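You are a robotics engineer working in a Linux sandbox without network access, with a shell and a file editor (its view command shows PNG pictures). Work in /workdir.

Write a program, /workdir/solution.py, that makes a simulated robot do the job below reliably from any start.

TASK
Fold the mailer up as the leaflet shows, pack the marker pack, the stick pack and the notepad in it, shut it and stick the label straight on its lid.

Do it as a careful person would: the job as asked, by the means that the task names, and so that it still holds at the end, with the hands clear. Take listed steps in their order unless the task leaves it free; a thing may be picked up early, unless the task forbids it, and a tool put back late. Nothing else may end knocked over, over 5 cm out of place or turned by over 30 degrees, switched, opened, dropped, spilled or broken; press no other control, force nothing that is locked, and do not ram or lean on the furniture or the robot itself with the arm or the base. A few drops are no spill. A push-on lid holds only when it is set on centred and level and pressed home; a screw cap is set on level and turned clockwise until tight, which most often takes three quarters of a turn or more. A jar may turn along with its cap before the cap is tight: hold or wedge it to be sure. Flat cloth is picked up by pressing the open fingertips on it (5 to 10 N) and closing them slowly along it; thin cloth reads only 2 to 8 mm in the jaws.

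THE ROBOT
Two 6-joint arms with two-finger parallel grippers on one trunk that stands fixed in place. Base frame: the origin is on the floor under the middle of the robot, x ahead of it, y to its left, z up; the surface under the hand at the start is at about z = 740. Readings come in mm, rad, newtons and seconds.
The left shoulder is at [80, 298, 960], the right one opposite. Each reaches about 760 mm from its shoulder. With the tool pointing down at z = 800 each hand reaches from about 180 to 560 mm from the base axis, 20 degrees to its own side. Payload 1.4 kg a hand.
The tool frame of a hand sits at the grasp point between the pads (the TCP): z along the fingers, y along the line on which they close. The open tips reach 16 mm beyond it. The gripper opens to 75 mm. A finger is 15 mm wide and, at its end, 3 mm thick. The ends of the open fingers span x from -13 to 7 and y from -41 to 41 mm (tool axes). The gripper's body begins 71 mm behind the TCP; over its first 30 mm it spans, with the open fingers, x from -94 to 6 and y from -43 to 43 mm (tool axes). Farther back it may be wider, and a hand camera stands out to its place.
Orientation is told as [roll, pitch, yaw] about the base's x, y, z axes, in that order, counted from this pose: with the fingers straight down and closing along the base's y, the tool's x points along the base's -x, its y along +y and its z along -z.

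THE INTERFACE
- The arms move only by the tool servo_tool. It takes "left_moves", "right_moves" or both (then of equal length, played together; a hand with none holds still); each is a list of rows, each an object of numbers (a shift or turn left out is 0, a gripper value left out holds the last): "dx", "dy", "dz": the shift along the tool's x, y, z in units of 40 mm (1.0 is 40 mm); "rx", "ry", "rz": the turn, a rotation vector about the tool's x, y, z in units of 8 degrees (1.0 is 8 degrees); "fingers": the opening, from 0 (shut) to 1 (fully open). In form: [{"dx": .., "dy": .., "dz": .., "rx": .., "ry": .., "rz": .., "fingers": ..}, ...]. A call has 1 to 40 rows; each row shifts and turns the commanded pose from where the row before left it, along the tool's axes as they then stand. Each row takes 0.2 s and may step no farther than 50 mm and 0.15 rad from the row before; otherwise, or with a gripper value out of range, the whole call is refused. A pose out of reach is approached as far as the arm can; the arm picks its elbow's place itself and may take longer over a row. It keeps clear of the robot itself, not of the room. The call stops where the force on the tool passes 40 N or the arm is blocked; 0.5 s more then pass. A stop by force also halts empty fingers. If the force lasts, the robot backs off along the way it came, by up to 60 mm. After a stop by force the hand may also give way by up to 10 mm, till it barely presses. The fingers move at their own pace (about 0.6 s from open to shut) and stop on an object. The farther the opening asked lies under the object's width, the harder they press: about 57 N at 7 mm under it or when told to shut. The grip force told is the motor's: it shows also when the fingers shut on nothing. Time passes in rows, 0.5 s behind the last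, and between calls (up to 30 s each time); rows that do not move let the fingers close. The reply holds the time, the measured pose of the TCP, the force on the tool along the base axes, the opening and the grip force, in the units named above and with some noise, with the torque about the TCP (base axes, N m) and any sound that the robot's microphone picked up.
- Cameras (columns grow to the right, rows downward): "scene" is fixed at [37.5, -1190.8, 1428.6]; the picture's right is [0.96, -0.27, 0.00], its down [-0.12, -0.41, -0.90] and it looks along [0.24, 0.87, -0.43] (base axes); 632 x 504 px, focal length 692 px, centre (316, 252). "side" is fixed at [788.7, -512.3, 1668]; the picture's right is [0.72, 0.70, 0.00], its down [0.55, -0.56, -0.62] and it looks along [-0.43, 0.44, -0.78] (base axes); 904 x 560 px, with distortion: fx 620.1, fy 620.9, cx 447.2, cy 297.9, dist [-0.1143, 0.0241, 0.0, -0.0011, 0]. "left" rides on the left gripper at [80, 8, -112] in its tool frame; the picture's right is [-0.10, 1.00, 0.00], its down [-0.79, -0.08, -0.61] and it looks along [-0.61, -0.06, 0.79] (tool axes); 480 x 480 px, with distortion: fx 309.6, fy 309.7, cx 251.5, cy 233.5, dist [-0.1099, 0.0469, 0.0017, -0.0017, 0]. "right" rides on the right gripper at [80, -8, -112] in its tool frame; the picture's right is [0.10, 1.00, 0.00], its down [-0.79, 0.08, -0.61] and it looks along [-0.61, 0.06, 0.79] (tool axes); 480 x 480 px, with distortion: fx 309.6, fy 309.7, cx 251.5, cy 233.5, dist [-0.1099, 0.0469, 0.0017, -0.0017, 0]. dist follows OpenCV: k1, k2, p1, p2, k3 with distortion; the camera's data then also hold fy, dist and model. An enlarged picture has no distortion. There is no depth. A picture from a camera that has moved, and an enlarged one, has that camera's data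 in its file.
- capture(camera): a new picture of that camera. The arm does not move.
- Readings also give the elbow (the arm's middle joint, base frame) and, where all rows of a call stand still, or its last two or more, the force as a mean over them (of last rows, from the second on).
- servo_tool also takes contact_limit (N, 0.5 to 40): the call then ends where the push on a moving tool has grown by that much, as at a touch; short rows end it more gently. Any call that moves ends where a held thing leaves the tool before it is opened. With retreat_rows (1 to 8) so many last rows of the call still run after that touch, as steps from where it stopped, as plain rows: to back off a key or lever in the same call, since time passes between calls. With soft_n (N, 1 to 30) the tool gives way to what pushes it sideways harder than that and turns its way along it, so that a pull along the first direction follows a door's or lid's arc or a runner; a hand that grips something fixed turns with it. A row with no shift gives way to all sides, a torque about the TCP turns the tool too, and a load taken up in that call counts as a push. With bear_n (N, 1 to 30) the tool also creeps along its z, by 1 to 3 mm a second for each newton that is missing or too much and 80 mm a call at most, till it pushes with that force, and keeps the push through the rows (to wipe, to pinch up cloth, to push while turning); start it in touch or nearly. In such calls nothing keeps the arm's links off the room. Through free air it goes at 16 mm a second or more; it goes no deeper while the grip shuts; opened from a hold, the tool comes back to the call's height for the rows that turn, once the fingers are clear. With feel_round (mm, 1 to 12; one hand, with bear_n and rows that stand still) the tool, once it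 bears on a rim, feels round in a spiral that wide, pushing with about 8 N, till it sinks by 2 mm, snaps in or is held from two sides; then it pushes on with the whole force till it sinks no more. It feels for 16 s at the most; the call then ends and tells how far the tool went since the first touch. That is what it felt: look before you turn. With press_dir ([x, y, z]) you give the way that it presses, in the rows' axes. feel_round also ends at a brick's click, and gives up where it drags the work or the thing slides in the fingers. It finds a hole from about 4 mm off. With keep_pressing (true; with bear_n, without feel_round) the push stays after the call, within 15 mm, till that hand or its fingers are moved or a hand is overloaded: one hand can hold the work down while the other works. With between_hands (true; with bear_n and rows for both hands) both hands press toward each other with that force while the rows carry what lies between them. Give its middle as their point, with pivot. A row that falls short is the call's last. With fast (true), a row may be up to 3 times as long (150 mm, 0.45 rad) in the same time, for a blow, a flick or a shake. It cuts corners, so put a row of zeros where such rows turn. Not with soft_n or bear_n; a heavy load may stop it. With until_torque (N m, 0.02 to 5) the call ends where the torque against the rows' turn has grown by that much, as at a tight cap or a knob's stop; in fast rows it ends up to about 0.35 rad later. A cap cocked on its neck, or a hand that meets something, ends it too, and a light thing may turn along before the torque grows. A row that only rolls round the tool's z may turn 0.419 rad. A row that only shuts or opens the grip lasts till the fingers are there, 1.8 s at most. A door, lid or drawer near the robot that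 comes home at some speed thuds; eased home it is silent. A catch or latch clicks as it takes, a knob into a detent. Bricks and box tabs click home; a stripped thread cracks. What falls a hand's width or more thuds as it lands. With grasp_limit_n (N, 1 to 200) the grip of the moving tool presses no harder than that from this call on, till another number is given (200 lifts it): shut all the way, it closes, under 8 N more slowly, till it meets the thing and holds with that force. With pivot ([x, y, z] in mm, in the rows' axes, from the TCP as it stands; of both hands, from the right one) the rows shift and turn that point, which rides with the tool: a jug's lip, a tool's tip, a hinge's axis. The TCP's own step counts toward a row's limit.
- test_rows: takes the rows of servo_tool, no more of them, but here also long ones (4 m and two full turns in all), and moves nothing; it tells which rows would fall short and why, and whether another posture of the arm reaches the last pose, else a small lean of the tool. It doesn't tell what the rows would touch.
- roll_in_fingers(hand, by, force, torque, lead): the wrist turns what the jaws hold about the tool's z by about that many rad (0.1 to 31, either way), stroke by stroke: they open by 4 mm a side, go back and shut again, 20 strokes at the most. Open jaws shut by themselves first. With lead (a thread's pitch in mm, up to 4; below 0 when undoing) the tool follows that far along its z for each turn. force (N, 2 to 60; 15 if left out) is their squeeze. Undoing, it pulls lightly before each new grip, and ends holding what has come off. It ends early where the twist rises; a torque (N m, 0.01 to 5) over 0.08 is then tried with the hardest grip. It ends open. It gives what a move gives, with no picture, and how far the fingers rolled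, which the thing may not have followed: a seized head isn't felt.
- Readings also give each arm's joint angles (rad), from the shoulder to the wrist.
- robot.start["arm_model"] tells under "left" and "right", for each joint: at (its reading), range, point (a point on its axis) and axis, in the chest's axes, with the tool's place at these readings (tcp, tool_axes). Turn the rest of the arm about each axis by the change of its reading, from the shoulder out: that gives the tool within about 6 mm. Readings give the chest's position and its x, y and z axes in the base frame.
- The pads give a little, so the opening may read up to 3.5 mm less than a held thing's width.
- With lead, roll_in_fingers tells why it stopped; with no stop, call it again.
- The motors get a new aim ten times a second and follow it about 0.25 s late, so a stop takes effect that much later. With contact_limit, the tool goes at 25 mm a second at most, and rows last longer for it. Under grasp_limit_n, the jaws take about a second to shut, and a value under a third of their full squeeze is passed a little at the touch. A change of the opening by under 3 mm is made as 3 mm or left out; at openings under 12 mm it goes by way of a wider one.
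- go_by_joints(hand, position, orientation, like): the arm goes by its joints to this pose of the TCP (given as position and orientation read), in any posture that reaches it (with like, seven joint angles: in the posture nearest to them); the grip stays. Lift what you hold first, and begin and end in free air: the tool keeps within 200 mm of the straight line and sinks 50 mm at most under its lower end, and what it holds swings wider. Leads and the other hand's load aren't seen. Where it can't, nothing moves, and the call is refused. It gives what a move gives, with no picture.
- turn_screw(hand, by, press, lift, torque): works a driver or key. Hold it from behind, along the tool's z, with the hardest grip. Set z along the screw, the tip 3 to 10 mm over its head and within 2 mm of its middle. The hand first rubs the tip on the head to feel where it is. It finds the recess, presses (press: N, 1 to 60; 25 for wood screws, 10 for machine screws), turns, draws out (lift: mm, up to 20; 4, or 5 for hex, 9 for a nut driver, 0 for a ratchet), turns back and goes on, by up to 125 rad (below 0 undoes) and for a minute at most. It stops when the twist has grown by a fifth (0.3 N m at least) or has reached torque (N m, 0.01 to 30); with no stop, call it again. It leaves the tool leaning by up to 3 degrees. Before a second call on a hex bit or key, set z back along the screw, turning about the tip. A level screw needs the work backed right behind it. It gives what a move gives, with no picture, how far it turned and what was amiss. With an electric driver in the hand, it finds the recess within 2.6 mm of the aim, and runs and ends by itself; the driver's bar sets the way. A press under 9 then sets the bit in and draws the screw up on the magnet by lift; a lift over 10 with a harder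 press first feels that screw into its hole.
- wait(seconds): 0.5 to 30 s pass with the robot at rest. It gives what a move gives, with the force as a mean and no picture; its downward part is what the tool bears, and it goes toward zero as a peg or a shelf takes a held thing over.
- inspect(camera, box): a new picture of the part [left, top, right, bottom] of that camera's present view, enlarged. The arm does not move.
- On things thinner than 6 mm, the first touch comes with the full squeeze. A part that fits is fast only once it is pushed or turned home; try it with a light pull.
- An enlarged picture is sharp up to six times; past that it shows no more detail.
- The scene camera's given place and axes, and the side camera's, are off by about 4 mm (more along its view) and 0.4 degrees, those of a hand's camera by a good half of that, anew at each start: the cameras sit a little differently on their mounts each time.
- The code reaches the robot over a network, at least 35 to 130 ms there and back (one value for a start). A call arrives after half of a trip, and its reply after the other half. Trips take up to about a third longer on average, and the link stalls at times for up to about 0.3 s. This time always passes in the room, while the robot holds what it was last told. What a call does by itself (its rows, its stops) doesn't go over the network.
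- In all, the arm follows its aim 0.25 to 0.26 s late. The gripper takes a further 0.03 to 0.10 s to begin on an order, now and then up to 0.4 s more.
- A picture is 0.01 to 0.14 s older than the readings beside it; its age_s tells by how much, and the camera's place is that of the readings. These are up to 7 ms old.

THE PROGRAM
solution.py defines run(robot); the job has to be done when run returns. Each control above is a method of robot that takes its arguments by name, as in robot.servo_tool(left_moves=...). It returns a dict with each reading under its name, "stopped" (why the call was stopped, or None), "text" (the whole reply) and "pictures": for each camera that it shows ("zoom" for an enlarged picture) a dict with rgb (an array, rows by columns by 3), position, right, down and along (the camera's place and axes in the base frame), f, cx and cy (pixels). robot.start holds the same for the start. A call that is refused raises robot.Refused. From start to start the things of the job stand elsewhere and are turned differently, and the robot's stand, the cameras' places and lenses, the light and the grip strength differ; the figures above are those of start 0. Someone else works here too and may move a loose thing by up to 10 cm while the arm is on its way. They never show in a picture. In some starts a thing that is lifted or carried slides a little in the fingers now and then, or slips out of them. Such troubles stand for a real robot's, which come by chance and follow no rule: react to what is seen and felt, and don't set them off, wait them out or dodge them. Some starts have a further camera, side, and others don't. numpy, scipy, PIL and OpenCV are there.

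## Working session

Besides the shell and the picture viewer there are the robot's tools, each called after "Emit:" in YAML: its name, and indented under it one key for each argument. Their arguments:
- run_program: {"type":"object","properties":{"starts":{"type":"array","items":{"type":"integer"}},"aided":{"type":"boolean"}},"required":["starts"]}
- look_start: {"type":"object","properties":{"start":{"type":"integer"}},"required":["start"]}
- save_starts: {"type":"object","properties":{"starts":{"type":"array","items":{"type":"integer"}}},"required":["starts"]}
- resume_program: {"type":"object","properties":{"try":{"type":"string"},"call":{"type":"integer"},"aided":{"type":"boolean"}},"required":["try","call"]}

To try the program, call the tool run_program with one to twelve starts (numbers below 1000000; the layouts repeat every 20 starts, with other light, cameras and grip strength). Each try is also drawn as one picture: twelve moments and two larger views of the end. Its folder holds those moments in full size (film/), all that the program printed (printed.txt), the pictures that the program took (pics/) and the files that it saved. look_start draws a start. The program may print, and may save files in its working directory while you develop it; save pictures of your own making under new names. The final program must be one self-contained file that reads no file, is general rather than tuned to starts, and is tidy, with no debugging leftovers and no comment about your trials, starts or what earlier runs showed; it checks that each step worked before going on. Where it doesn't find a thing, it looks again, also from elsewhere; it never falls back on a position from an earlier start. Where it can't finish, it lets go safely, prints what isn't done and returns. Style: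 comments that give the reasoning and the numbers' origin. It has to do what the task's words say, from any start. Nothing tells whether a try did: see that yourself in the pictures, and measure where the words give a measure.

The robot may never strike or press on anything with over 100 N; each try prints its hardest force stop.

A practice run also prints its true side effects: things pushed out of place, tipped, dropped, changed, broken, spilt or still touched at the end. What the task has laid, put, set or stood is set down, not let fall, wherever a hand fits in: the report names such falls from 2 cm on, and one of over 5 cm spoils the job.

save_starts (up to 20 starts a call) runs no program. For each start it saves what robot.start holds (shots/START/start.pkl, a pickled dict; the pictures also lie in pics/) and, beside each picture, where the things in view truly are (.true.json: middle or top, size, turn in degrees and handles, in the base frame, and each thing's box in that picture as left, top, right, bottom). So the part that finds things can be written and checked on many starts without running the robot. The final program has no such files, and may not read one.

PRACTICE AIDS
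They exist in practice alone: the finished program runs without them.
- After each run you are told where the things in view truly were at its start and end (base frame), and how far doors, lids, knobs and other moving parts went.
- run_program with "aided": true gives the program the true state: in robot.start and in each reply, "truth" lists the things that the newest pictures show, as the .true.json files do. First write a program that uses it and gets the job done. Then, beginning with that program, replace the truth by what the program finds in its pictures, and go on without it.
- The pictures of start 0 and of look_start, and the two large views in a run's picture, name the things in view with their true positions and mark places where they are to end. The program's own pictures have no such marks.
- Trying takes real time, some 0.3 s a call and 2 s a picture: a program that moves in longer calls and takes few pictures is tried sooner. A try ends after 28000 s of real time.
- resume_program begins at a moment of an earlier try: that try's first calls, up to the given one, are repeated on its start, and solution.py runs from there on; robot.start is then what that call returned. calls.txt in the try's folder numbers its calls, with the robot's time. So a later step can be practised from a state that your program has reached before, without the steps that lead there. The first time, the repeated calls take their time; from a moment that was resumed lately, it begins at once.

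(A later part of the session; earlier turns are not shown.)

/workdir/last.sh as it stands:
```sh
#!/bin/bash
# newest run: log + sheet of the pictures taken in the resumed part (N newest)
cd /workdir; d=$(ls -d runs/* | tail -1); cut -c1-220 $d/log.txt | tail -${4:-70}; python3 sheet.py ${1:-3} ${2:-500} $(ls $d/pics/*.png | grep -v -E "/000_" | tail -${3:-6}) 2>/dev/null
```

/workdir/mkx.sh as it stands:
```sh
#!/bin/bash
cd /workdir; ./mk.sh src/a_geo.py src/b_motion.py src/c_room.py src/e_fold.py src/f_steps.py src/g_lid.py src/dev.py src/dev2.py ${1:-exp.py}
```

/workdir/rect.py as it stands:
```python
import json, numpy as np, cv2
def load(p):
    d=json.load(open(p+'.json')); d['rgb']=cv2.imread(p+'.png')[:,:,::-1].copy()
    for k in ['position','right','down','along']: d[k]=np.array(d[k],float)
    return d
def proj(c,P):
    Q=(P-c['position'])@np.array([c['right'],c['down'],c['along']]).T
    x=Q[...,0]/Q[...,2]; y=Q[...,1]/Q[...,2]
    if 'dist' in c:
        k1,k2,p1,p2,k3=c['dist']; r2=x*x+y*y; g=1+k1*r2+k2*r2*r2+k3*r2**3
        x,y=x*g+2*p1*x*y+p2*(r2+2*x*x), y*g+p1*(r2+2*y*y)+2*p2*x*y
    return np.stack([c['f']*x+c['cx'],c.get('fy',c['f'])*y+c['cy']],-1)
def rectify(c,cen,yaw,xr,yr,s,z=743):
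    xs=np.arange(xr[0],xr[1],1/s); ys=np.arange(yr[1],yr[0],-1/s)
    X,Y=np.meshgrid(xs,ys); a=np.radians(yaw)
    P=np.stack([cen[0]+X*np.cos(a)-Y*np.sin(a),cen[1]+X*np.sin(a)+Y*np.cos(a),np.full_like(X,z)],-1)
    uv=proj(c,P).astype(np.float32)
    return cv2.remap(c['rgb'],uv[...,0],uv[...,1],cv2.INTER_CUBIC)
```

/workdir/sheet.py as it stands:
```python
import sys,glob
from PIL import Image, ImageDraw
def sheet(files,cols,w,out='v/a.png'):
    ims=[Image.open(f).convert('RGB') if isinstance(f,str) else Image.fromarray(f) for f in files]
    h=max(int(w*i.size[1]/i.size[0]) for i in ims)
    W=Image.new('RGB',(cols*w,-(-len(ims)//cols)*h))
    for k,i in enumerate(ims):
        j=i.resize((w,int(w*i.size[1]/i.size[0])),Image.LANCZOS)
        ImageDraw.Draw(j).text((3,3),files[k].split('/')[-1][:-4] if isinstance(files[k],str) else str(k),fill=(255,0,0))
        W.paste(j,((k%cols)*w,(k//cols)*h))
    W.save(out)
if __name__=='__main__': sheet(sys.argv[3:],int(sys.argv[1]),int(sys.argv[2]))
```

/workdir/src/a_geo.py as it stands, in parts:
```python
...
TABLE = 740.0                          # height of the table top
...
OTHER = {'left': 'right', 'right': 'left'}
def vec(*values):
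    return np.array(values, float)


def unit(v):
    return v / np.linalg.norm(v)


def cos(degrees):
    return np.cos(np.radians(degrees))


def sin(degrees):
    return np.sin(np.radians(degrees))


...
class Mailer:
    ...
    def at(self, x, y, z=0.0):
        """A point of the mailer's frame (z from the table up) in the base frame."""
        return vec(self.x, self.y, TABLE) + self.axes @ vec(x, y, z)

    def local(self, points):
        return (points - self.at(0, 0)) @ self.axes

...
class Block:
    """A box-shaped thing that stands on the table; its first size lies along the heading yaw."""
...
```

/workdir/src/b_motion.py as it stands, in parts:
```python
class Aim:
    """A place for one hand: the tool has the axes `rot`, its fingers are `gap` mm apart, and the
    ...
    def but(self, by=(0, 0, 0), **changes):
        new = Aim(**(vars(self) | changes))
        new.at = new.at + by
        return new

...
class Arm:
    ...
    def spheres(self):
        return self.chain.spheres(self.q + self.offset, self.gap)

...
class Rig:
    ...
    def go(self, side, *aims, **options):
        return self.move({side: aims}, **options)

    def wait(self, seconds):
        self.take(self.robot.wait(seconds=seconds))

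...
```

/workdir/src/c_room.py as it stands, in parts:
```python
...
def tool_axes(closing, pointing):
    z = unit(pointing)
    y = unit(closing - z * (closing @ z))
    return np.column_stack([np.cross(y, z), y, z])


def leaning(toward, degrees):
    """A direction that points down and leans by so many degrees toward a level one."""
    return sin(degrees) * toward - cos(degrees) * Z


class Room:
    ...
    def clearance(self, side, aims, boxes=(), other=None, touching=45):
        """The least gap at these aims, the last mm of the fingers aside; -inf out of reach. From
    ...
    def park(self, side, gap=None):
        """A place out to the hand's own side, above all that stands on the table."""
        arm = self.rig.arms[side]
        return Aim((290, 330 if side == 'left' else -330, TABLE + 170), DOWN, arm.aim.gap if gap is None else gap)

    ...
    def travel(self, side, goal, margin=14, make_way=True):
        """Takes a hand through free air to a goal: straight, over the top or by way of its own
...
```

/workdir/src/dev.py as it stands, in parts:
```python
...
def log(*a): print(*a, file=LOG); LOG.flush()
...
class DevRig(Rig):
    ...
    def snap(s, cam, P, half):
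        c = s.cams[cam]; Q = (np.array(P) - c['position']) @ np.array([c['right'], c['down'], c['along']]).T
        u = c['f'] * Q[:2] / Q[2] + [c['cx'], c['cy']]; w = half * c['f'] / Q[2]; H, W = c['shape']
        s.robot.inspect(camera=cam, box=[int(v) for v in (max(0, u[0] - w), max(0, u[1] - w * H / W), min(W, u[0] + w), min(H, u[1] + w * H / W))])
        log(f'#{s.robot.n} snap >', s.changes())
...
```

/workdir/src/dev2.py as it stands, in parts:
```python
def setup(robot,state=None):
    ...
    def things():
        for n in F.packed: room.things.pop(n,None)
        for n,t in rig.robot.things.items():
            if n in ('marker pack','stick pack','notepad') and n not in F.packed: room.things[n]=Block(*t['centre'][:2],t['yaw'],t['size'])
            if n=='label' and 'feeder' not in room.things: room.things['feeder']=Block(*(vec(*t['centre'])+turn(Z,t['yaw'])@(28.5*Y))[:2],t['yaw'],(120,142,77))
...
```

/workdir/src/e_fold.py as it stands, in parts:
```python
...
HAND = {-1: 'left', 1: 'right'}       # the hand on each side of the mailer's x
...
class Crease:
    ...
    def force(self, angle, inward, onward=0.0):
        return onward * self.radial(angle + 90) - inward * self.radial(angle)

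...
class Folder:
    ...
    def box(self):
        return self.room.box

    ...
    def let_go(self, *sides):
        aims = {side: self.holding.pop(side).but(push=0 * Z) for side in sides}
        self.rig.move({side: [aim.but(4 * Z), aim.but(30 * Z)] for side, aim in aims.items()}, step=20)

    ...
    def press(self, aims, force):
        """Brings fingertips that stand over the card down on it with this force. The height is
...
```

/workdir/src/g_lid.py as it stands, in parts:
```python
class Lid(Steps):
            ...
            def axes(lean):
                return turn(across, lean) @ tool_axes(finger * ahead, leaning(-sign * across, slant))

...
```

View /workdir/v/a.png

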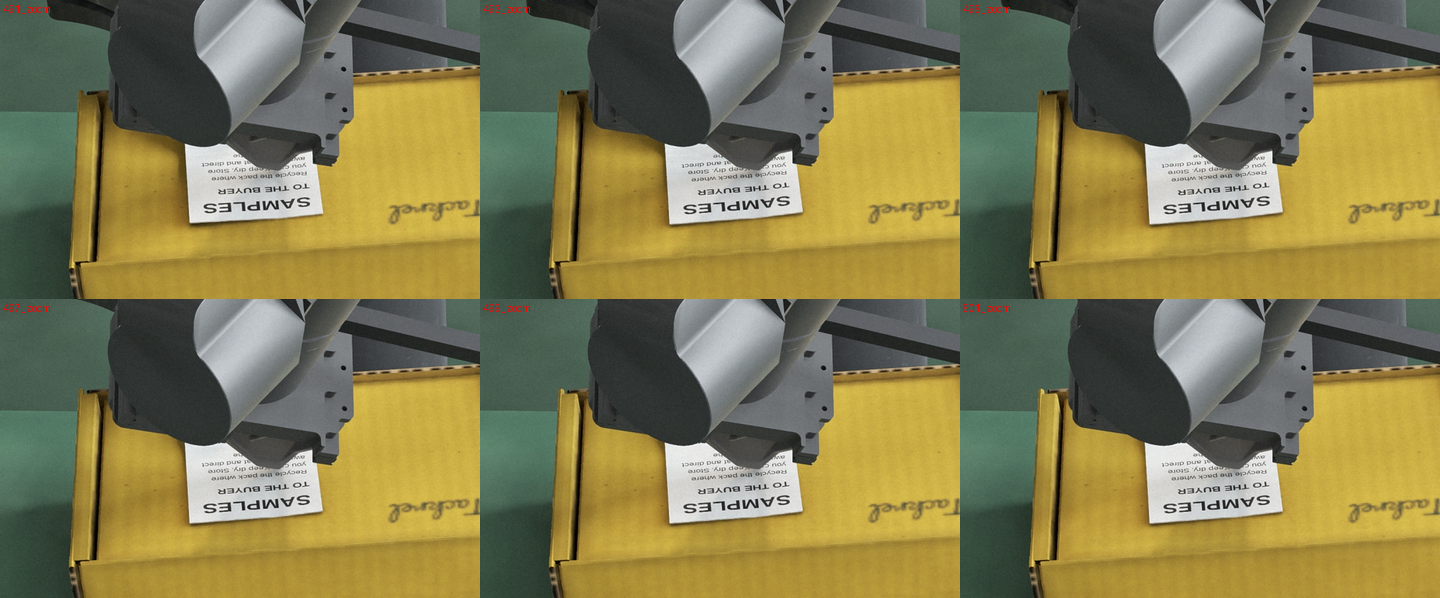

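```bash
cd /workdir && cat > exp.py <<'E'
def run(robot):
    rig,room,F,look,save=setup(robot,'079_start19/state_q'); T=rig.robot.box; L,R='left','right'
    for n in ('marker pack','stick pack','notepad'): F.packed.add(n)
    look(); box=room.box
    room.things['feeder']=Block(542,-325,-74,(120,118,75))
    def s(h=70,c='scene'):
        rig.snap(c,box.at(20,0,66),h); t=rig.robot.things['label']; log('label',T.local(vec(*t['centre'])),t['yaw']-T.yaw,t['tilt'],t['foot_top_z'])
    F.holding.pop(R); F.let_go(L); room.travel(L,room.park(L)); room.travel(R,room.park(R)); s(); s(70,'side')
    rot=tool_axes(-box.axes[:,0],-Z)
    room.travel(R,Aim(box.at(22,30,100),rot,36))
    for y in (32,0,-32):
        a=Aim(box.at(22,y,66),rot,36)
        rig.go(R,a.but(10*Z)); F.press({R:a},12); rig.wait(1); F.let_go(R); s()
    room.travel(R,room.park(R)); s(70,'side')
    save('r')
E
./mkx.sh
```

```text
built
```

Emit:
resume_program:
  try: "079_start19"
  call: 433
  aided: true

```text
start 19: the program ran to its end; ended at 805 s after 29 calls; force stops 0; side effects: none; picture: runs/080_start19/film.png
truly, at the start (base frame, mm): mailer middle [441.0, 41.0, 741.0], turned -94.0 degrees; marker pack middle [404.0, 420.0, 750.0], turned 45.0 degrees; mailer inside top [445.0, 41.0, 743.0], turned -94.0 degrees; stick pack middle [544.0, 448.0, 750.0], turned 0.0 degrees; notepad middle [583.0, 337.0, 749.0], turned 23.0 degrees; label middle [503.0, -336.0, 815.0], turned -74.0 degrees; mailer right front ear middle [337.0, -81.0, 741.0], turned to -0.0 degrees (shut 90.0, open 0.0); mailer front wall middle [345.0, 48.0, 741.0], turned to 0.0 degrees (shut 90.0, open 0.0); mailer right outer wall middle [432.0, -95.0, 741.0], turned to 0.0 degrees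 (shut 90.0, open 0.0); mailer right wall top middle [429.0, -131.0, 741.0], turned to 0.0 degrees (shut 90.0, open 0.0); mailer right inner wall middle [427.0, -166.0, 741.0], turned to 0.0 degrees (shut 90.0, open 0.0); mailer left front ear middle [355.0, 176.0, 741.0], turned to -0.0 degrees (shut 90.0, open 0.0); mailer right back ear middle [527.0, -94.0, 741.0], turned to 0.0 degrees (shut 90.0, open 0.0); mailer back wall middle [538.0, 34.0, 741.0], turned to -0.0 degrees (shut 90.0, open 0.0); mailer left outer wall middle [451.0, 177.0, 741.0], turned to 0.0 degrees (shut 90.0, open 0.0); mailer left wall top middle [453.0, 212.0, 741.0], turned to 0.0 degrees (shut 90.0, open 0.0)
truly, at the end (base frame, mm): label middle [396.0, 17.0, 806.0], turned -81.0 degrees; mailer left wall top middle [381.0, 140.0, 807.0], turned to 86.5 degrees (shut 90.0, open 0.0); mailer left outer wall middle [380.0, 143.0, 774.0], turned to 89.6 degrees (shut 90.0, open 0.0); mailer left inner wall middle [381.0, 136.0, 775.0], turned to 92.9 degrees (shut 90.0, open 0.0); mailer left lid wing middle [382.0, 132.0, 780.0], turned to 89.1 degrees (shut 90.0, open 0.0); label feeder middle [542.0, -325.0, 777.0], turned -74.0 degrees; mailer right wall top middle [407.0, -59.0, 806.0], turned to 90.6 degrees (shut 90.0, open 0.0); mailer right outer wall middle [407.0, -62.0, 774.0], turned to 89.6 degrees (shut 90.0, open 0.0); mailer lid middle [394.0, 41.0, 804.0], turned to 91.0 degrees (shut 90.0, open 0.0); mailer right inner wall middle [406.0, -55.0, 774.0], turned to 88.8 degrees (shut 90.0, open 0.0); mailer right lid wing middle [405.0, -49.0, 780.0], turned to 93.0 degrees (shut 90.0, open 0.0); mailer front wall middle [330.0, 32.0, 774.0], turned to 89.2 degrees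 (shut 90.0, open 0.0); mailer tuck flap middle [333.0, 33.0, 773.0], turned to 88.7 degrees (shut 90.0, open 0.0); mailer back wall middle [457.0, 49.0, 774.0], turned to 91.2 degrees (shut 90.0, open 0.0)
truly, parts that move: mailer right front ear turns from 90 (shut) to 0 (open) degrees: -0 at the start, -0 to 89.6 on the way, 89.6 at the end; mailer front wall turns from 90 (shut) to 0 (open) degrees: 0 at the start, 0 to 89.4 on the way, 89.2 at the end; mailer right outer wall turns from 90 (shut) to 0 (open) degrees: 0 at the start, 0 to 89.6 on the way, 89.6 at the end; mailer right wall top turns from 90 (shut) to 0 (open) degrees: 0 at the start, 0 to 90.6 on the way, 90.6 at the end; mailer right inner wall turns from 90 (shut) to 0 (open) degrees: 0 at the start, 0 to 88.8 on the way, 88.8 at the end; mailer left front ear turns from 90 (shut) to 0 (open) degrees: -0 at the start, -0 to -0 on the way, -0 at the end; mailer right back ear turns from 90 (shut) to 0 (open) degrees: 0 at the start, 0 to 0 on the way, 0 at the end; mailer back wall turns from 90 (shut) to 0 (open) degrees: -0 at the start, -0 to 91.2 on the way, 91.2 at the end
```

```bash
cd /workdir && ./last.sh 3 520 6 | grep -v "^#.* r("
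```

```text
#434  l(22,2,96) e(2,-4,1) F(1,0,-2) o0    > at=(394,40,-82,0) front=89 back=91 lid=91 flap=89 frontE+=90 backE+=90 outer+=90 top+=91 inner+=89 wing+=93 frontE-=90 backE-=90 outer-=90 top-=86 inner-=93 wing-=89
#435  l(-304,-65,170) e(-3,-2,0) F(-1,3,0) o0    > 
#437 snap > 
label [22.1 -1.1 66. ] 2.0 2 [804.0, 808.0]
#438 snap > 
label [22.1 -1.1 66. ] 2.0 2 [804.0, 808.0]
#446 snap > 
label [22.1 -1.1 66. ] 1.0 2 [804.0, 808.0]
#453 snap > 
label [23.1 -1.2 66. ] 1.0 2 [804.0, 808.0]
#460 snap > 
label [23.1 -1.2 66. ] 1.0 2 [804.0, 808.0]
#462 snap > 
label [23.1 -1.2 66. ] 1.0 2 [804.0, 808.0]
=== saved r at call 462: [394,40,-82] front=89 back=91 lid=91 flap=89 frontE+=90 backE+=90 outer+=90 top+=91 inner+=89 wing+=93 frontE-=90 backE-=90 outer-=90 top-=86 inner-=93 wing-=89
```

View /workdir/v/a.png

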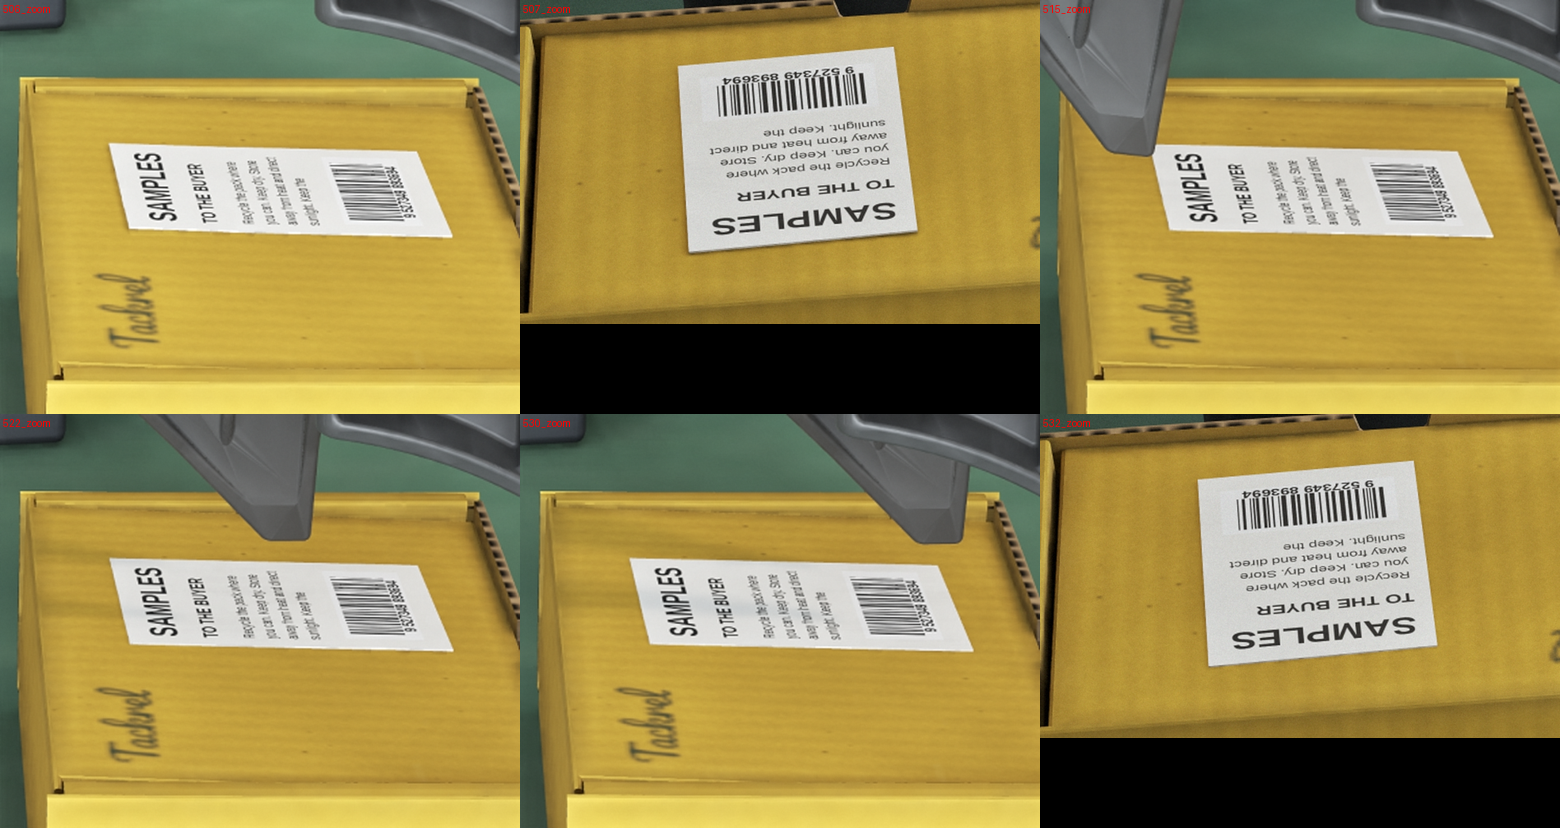

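```bash
cd /workdir
cat lay.py | head -40; python3 lay.py; ls runs/068_start19/pics | head; ls -la --time-style=full-iso runs/080_start19 | head; nproc
```

```text
import pickle,json,glob,numpy as np,cv2
from rect import load,proj
tiles=[]
half=[(0,-128.8),(135,-125),(160.5,-111.5),(160.5,-66),(242,-60),(242,60),(160.5,66),(160.5,111.5),(135,124.5),(100,129),(116,143),(148.3,185.5),(148.3,228),(92.5,247.5),(87.7,303),(68,313)]
out=np.array(half+[(-x,y) for x,y in half[::-1]])
s=0.3
for n in range(20):
    T={}; cams=[]
    for f in glob.glob(f'shots/{n}/pics/*.true.json'):
        for t in json.load(open(f))['things']: T[t['name']]=t
    f=glob.glob(f'shots/{n}/pics/*side.png')[0][:-4]; c=load(f)
    xs=np.arange(1000,-20,-1/s); ys=np.arange(650,-650,-1/s); Yg,Xg=np.meshgrid(ys,xs)
    uv=proj(c,np.stack([Xg,Yg,np.full_like(Xg,740)],-1)).astype(np.float32)
    im=cv2.remap(c['rgb'],uv[...,0],uv[...,1],cv2.INTER_LINEAR)[:,:,::-1].copy()
    px=lambda P:np.int32(np.c_[(650-P[:,1])*s,(1000-P[:,0])*s])
    def put(P,t,col):
        a=np.radians(t['yaw']); R=np.array([[np.cos(a),-np.sin(a)],[np.sin(a),np.cos(a)]]); cv2.polylines(im,[px(P@R.T+t['centre'][:2])],True,col,1)
    put(out,T['mailer'],(0,0,255))
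    for k in('marker pack','stick pack','notepad','label'):
        if k in T: w,h=T[k]['size'][:2]; put(np.array([[-w,-h],[w,-h],[w,h],[-w,h]])/2,T[k],(255,0,255))
    for y in(300,-300): cv2.circle(im,tuple(px(np.array([[60,y]]))[0]),int(530*s),(255,255,255),1)
    m=T['mailer']; cv2.putText(im,f"{n}: {m['centre'][0]:.0f},{m['centre'][1]:.0f},{m['yaw']:.0f}",(3,14),0,.5,(0,255,255),2)
    tiles.append(im)
cv2.imwrite('v/a.png',np.vstack([np.hstack(tiles[i:i+5]) for i in range(0,20,5)]))
328_zoom.json
328_zoom.png
335_zoom.json
335_zoom.png
336_zoom.json
336_zoom.png
346_zoom.json
346_zoom.png
347_zoom.json
347_zoom.png
total 944
drwxr-xr-x  4 agent agent   4096 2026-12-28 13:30:31.404931842 +0000 .
drwxr-xr-x 81 agent agent   4096 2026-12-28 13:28:40.576927792 +0000 ..
-rw-r--r--  1 agent agent  10081 1970-01-01 00:00:00.000000000 +0000 calls.txt
drwxr-xr-x  2 agent agent   4096 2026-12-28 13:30:31.384931842 +0000 film
-rw-r--r--  1 agent agent 857106 1970-01-01 00:00:00.000000000 +0000 film.png
-rw-r--r--  1 agent agent   1715 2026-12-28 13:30:10.777638355 +0000 log.txt
drwxr-xr-x  2 agent agent   4096 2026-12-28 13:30:10.746627757 +0000 pics
-rw-r--r--  1 agent agent      0 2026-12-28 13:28:40.939501770 +0000 printed.txt
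-rw-r--r--  1 agent agent  59192 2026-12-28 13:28:40.592284920 +0000 solution.py
2
```

```bash
cd /workdir && ls -t v | head -5
```

```text
a.png
sides1.png
sides0.png
scenes1.png
scenes0.png
```

View /workdir/v/a.png

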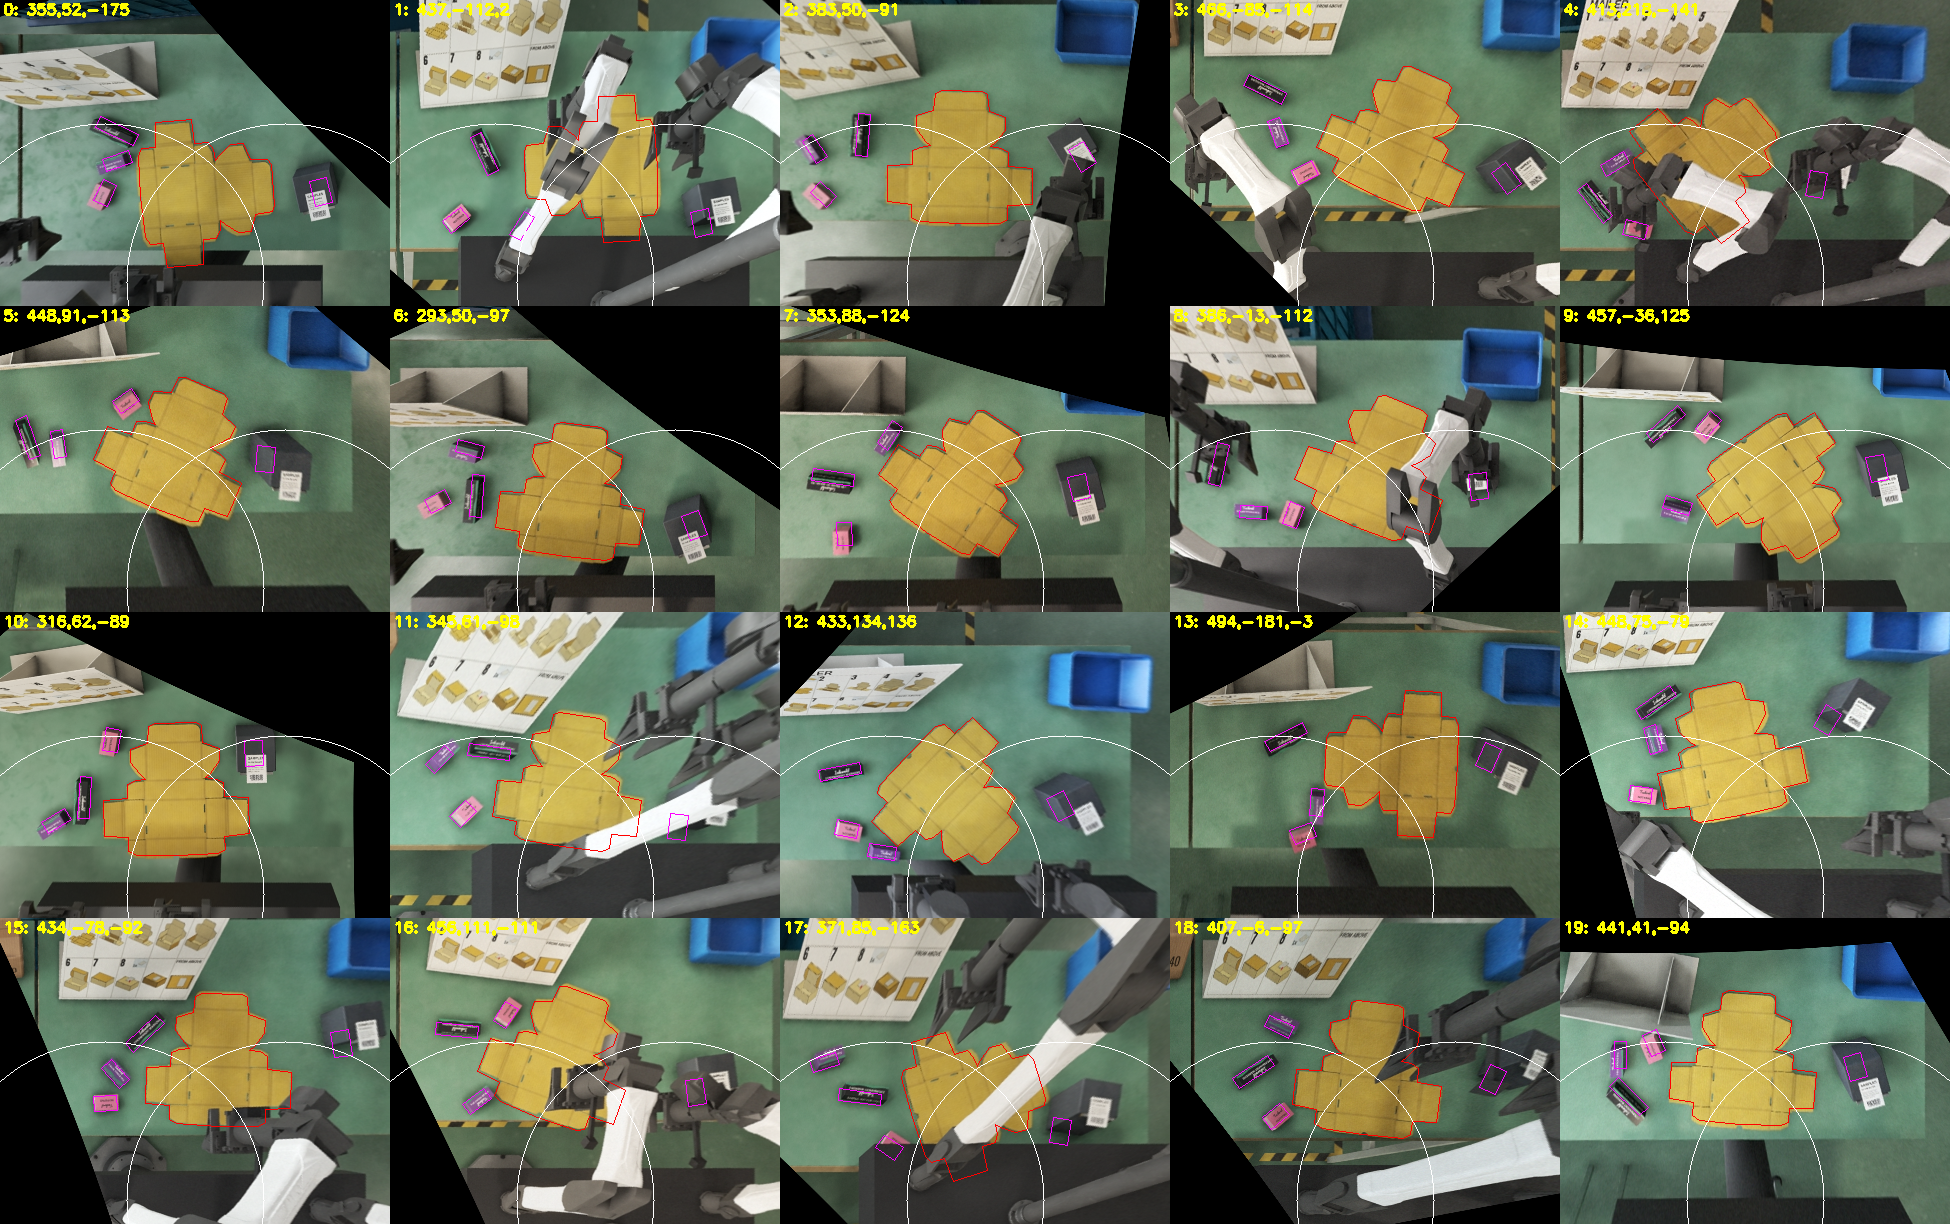

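```bash
cd /workdir; python3 - <<'E'
import pickle,glob,numpy as np
np.set_printoptions(precision=0,suppress=True)
for n in sorted(int(p.split('/')[1]) for p in glob.glob('shots/*/start.pkl')):
    s=pickle.load(open(f'shots/{n}/start.pkl','rb')); p=s['pictures']
    print(n,'scene',np.array(p['scene']['position']),int(p['scene']['f']),p['scene']['rgb'].shape[:2],'side',np.array(p['side']['position']) if 'side' in p else None,'L',np.array(s['left_position']),'R',np.array(s['right_position']),np.array(s['chest position']))
E
```

```text
0 scene [   38. -1191.  1429.] 692 (504, 632) side [ 789. -512. 1668.] L [342. 272. 955.] R [ 264.  -76. 1000.] [  0.   0. 960.]
1 scene [ 213.  961. 1296.] 498 (504, 632) side [-292.  592. 1990.] L [358. 171. 956.] R [ 318. -104.  956.] [  0.   0. 960.]
2 scene [ 207. 1035. 1076.] 510 (504, 632) side [ 336. -482. 1721.] L [273. 321. 998.] R [ 306. -378.  955.] [ -0.  -0. 960.]
3 scene [ -37. -873. 1163.] 661 (504, 632) side [ 128.  528. 1740.] L [321. 531. 950.] R [ 333. -517.  956.] [  0.  -0. 960.]
4 scene [ 255. 1105. 1218.] 492 (504, 632) side [-272. 1055. 2279.] L [159. 539. 983.] R [273.  21. 956.] [ -0.   0. 960.]
5 scene [  115. -1011.  1378.] 692 (504, 632) side [1228.  460. 1502.] L [238. 603. 955.] R [272. -25. 956.] [  0.  -0. 960.]
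6 scene [ -32.  972. 1240.] 505 (504, 632) side [ 930. -421. 1570.] L [368. 341. 956.] R [273.   8. 956.] [ -0.  -0. 960.]
7 scene [ 142. 1078. 1254.] 486 (504, 632) side [1114.  -85. 1584.] L [281. 341. 955.] R [273.  -6. 956.] [ -0.   0. 960.]
8 scene [ 184.  994. 1231.] 595 (504, 632) side [-194. -553. 1991.] L [344. 247. 956.] R [ 292. -406.  953.] [  0.  -0. 960.]
9 scene [  52. -878. 1194.] 692 (504, 632) side [1129.   -3. 1625.] L [337. 210. 984.] R [320. -95. 956.] [ -0.  -0. 960.]
10 scene [ 127. 1015. 1128.] 589 (504, 632) side [1016. -112. 1572.] L [ 305.  252. 1002.] R [273. -16. 956.] [ -0.  -0. 960.]
11 scene [  84. 1056. 1127.] 569 (504, 632) side [-359. 1418. 1847.] L [ 295.  266. 1026.] R [273.   2. 956.] [  0.   0. 960.]
12 scene [ 138. 1094. 1181.] 504 (504, 632) side [ 808.  702. 1626.] L [ 282.  366. 1000.] R [272.  14. 957.] [  0.  -0. 960.]
13 scene [ 323. 1006. 1114.] 692 (504, 632) side [1098.  376. 1538.] L [273. 438. 974.] R [ 243. -481.  994.] [ -0.   0. 960.]
14 scene [  30. -708. 1181.] 692 (504, 632) side [ 387.  814. 1655.] L [256. 590. 956.] R [270. -48. 988.] [ -0.  -0. 960.]
15 scene [  74. -986. 1074.] 655 (504, 632) side [ 324.  539. 1706.] L [ 260.   83. 1001.] R [ 260. -459. 1006.] [  0.  -0. 960.]
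16 scene [   2. 1273. 1188.] 692 (504, 632) side [ 175.  790. 1996.] L [ 317.  240. 1027.] R [269. -58. 956.] [ -0.   0. 960.]
17 scene [ -12. 1066. 1183.] 507 (504, 632) side [-394. 1048. 1667.] L [368. 324. 956.] R [ 308. -367.  953.] [ -0.  -0. 960.]
18 scene [ 137. -952. 1217.] 692 (504, 632) side [  70.  837. 1439.] L [354. 180. 956.] R [265. -72. 981.] [ -0.  -0. 960.]
19 scene [ 374. 1062. 1232.] 511 (504, 632) side [1277.  167. 1521.] L [ 208.  514. 1020.] R [269. -47. 956.] [ -0.  -0. 960.]
21 scene [1039. -629. 1220.] 456 (504, 632) side [ 127.  859. 1460.] L [367. 206. 956.] R [325. -79. 956.] [  0.   0. 960.]
22 scene [  40. -811. 1085.] 692 (504, 632) side [-520. 1007. 2052.] L [302. 258. 955.] R [272. -16. 956.] [  0.   0. 960.]
29 scene [ 404.  970. 1199.] 673 (504, 632) side [  80. -765. 1453.] L [ 290.  166. 1013.] R [ 258.  -91. 1021.] [ -0.   0. 960.]
30 scene [ 155. -754. 1067.] 692 (504, 632) side [   6. 1136. 1638.] L [335. 391. 986.] R [273. -25. 993.] [  0.   0. 960.]
31 scene [-173. 2220. 1522.] 692 (504, 632) side [ 220.  721. 1700.] L [226. 608. 956.] R [274. -21. 979.] [  0.   0. 960.]
32 scene [ -58. 1047. 1110.] 531 (504, 632) side [-454.  977. 1647.] L [335. 394. 956.] R [ 311. -355.  954.] [  0.  -0. 960.]
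33 scene [  16. 1215. 1470.] 692 (504, 632) side [ -128. -1375.  1937.] L [273. 438. 991.] R [ 302. -143.  996.] [  0.   0. 960.]
38 scene [  96.  924. 1285.] 666 (504, 632) side [-211. 1251. 2041.] L [351. 182. 956.] R [ 281. -426.  954.] [  0.  -0. 960.]
39 scene [ 417. 1099. 1087.] 502 (504, 632) side [ 369.  762. 1687.] L [ 208.  514. 1010.] R [ 297. -398.  953.] [  0.   0. 960.]
42 scene [ 247. 1019. 1185.] 512 (504, 632) side [ 305. -530. 1681.] L [187. 525. 994.] R [ 305. -377.  955.] [  0.  -0. 960.]
50 scene [ 374. -787. 1052.] 692 (504, 632) side [ -70.  734. 1478.] L [304. 256. 955.] R [273.   7. 957.] [  0.  -0. 960.]
51 scene [  33. 1018. 1207.] 516 (504, 632) side [-276. 1453. 1857.] L [ 282.  277. 1011.] R [274. -14. 956.] [ -0.  -0. 960.]
58 scene [  36. -915. 1224.] 692 (504, 632) side [-378. 1039. 2147.] L [ 276.  188. 1022.] R [322. -89. 956.] [  0.  -0. 960.]
59 scene [ 335. 1092. 1104.] 505 (504, 632) side [ 313. 1068. 1870.] L [254. 594. 956.] R [270. -51. 956.] [  0.  -0. 960.]
62 scene [  51.  971. 1147.] 552 (504, 632) side [  64. -697. 1943.] L [285. 341. 976.] R [ 306. -378.  955.] [  0.   0. 960.]
70 scene [  98. -695. 1224.] 692 (504, 632) side [  35.  886. 1362.] L [ 304.  256. 1023.] R [272. -20. 956.] [ -0.   0. 960.]
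78 scene [ 188.  992. 1150.] 568 (504, 632) side [ 138. -857. 1430.] L [355. 179. 956.] R [270. -40. 956.] [ -0.  -0. 960.]
82 scene [-137. 1254. 1250.] 692 (504, 632) side [ 318. -626. 1595.] L [187. 527. 988.] R [ 305. -377.  955.] [ -0.  -0. 960.]
90 scene [ 356. -772. 1132.] 692 (504, 632) side [ 178.  731. 1615.] L [330. 337. 956.] R [272. -14. 956.] [  0.   0. 960.]
98 scene [ -48. -866. 1213.] 611 (504, 632) side [1190. -216. 1556.] L [ 233.  491. 1021.] R [326. -77. 956.] [  0.   0. 960.]
```

```bash
cd /workdir && df -h . | tail -1
cat > src/d_eye.py <<'E'


# ---------------------------------------------------------------- the cameras

LENS_RAY = unit(vec(-0.37, 0, 0.97))     # in tool axes: the middle of what the fingers leave free


def camera_pose(picture):
    axes = np.column_stack([picture[name] for name in ('right', 'down', 'along')])
    return vec(*picture['position']), Rotation.from_matrix(axes).as_matrix()


def view_aim(arm, target, heading, slope, distance):
    """An aim from which the hand's camera looks at a point: along a heading, so many degrees down."""
    level = vec(cos(heading), sin(heading), 0)
    rot = tool_axes(np.cross(Z, level), leaning(level, 90 - slope - 21))
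    return Aim(target - distance * rot @ LENS_RAY - rot @ (vec(80, 0, -112) - 16 * Z), rot, 0)
E
cat > src/dev3.py <<'E'
REC=[]
def record(rig,cam,pic,tag=''):
    d={k:v for k,v in pic.items() if k!='rgb'}; d['png']=cv2.imencode('.png',pic['rgb'])[1]
    REC.append(dict(cam=cam,pic=d,tag=tag,n=rig.robot.n,box={**vars(rig.robot.box),'folds':dict(rig.robot.box.folds)},things=dict(rig.robot.things),
        arms={k:dict(q=a.q.copy(),gap=a.gap,drag=a.drag.copy(),force=a.force.copy(),reading=a.reading,told=a.told) for k,a in rig.arms.items()}))
def shoot(rig,cam,tag='',P=None,half=330):
    if cam in OTHER: pic=rig.robot.capture(camera=cam)['pictures'][cam]
    else:
        c=rig.cams[cam]; Q=(np.array(P)-c['position'])@np.array([c['right'],c['down'],c['along']]).T
        u=c['f']*Q[:2]/Q[2]+[c['cx'],c['cy']]; w=half*c['f']/Q[2]; H,W=c['shape']
        pic=rig.robot.inspect(camera=cam,box=[int(v) for v in (max(0,u[0]-w),max(0,u[1]-w*H/W),min(W,u[0]+w),min(H,u[1]+w*H/W))])['pictures']['zoom']
    record(rig,cam,pic,tag)
def dump(robot): pickle.dump(({k:v for k,v in robot.start.items() if k!='pictures'},{k:{a:b for a,b in p.items() if a!='rgb'} for k,p in robot.start['pictures'].items()},REC),open('rec.pkl','wb'))
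E
cat > mkx.sh <<'E'
#!/bin/bash
cd /workdir; ./mk.sh src/a_geo.py src/b_motion.py src/c_room.py src/d_eye.py src/e_fold.py src/f_steps.py src/g_lid.py src/dev.py src/dev2.py src/dev3.py ${1:-exp.py}
E
cat > exp.py <<'E'
def run(robot):
    rig,room,F,look,save=setup(robot); T=rig.robot.box; L,R='left','right'; rig.verbose=False
    rng=np.random.default_rng(int(T.x))
    t0=time.time()
    for side in OTHER: room.travel(side,room.park(side,0).but(60*Z))
    for c in rig.cams:
        if c not in OTHER: shoot(rig,c,'cal',T.at(0,80))
    look()
    for side in OTHER:
        arm=rig.arms[side]; n=0
        while n<22:
            tgt=T.at(rng.uniform(-150,150),rng.uniform(-80,150))
            aim=view_aim(arm,tgt,rng.uniform(-130,130),rng.uniform(25,85),rng.uniform(230,400))
            if aim.at[0]>540 or aim.at[2]<TABLE+50 or room.clearance(side,[aim],[room.box],rig.arms[OTHER[side]].spheres(),0)<30: continue
            room.travel(side,aim,margin=28); shoot(rig,side,'cal'); n+=1
        room.travel(side,room.park(side,0).but(60*Z))
    dump(robot); log('time',time.time()-t0)
E
./mkx.sh
```

```text
/dev/vda        252G  2.4G   79G   3% /
built
```

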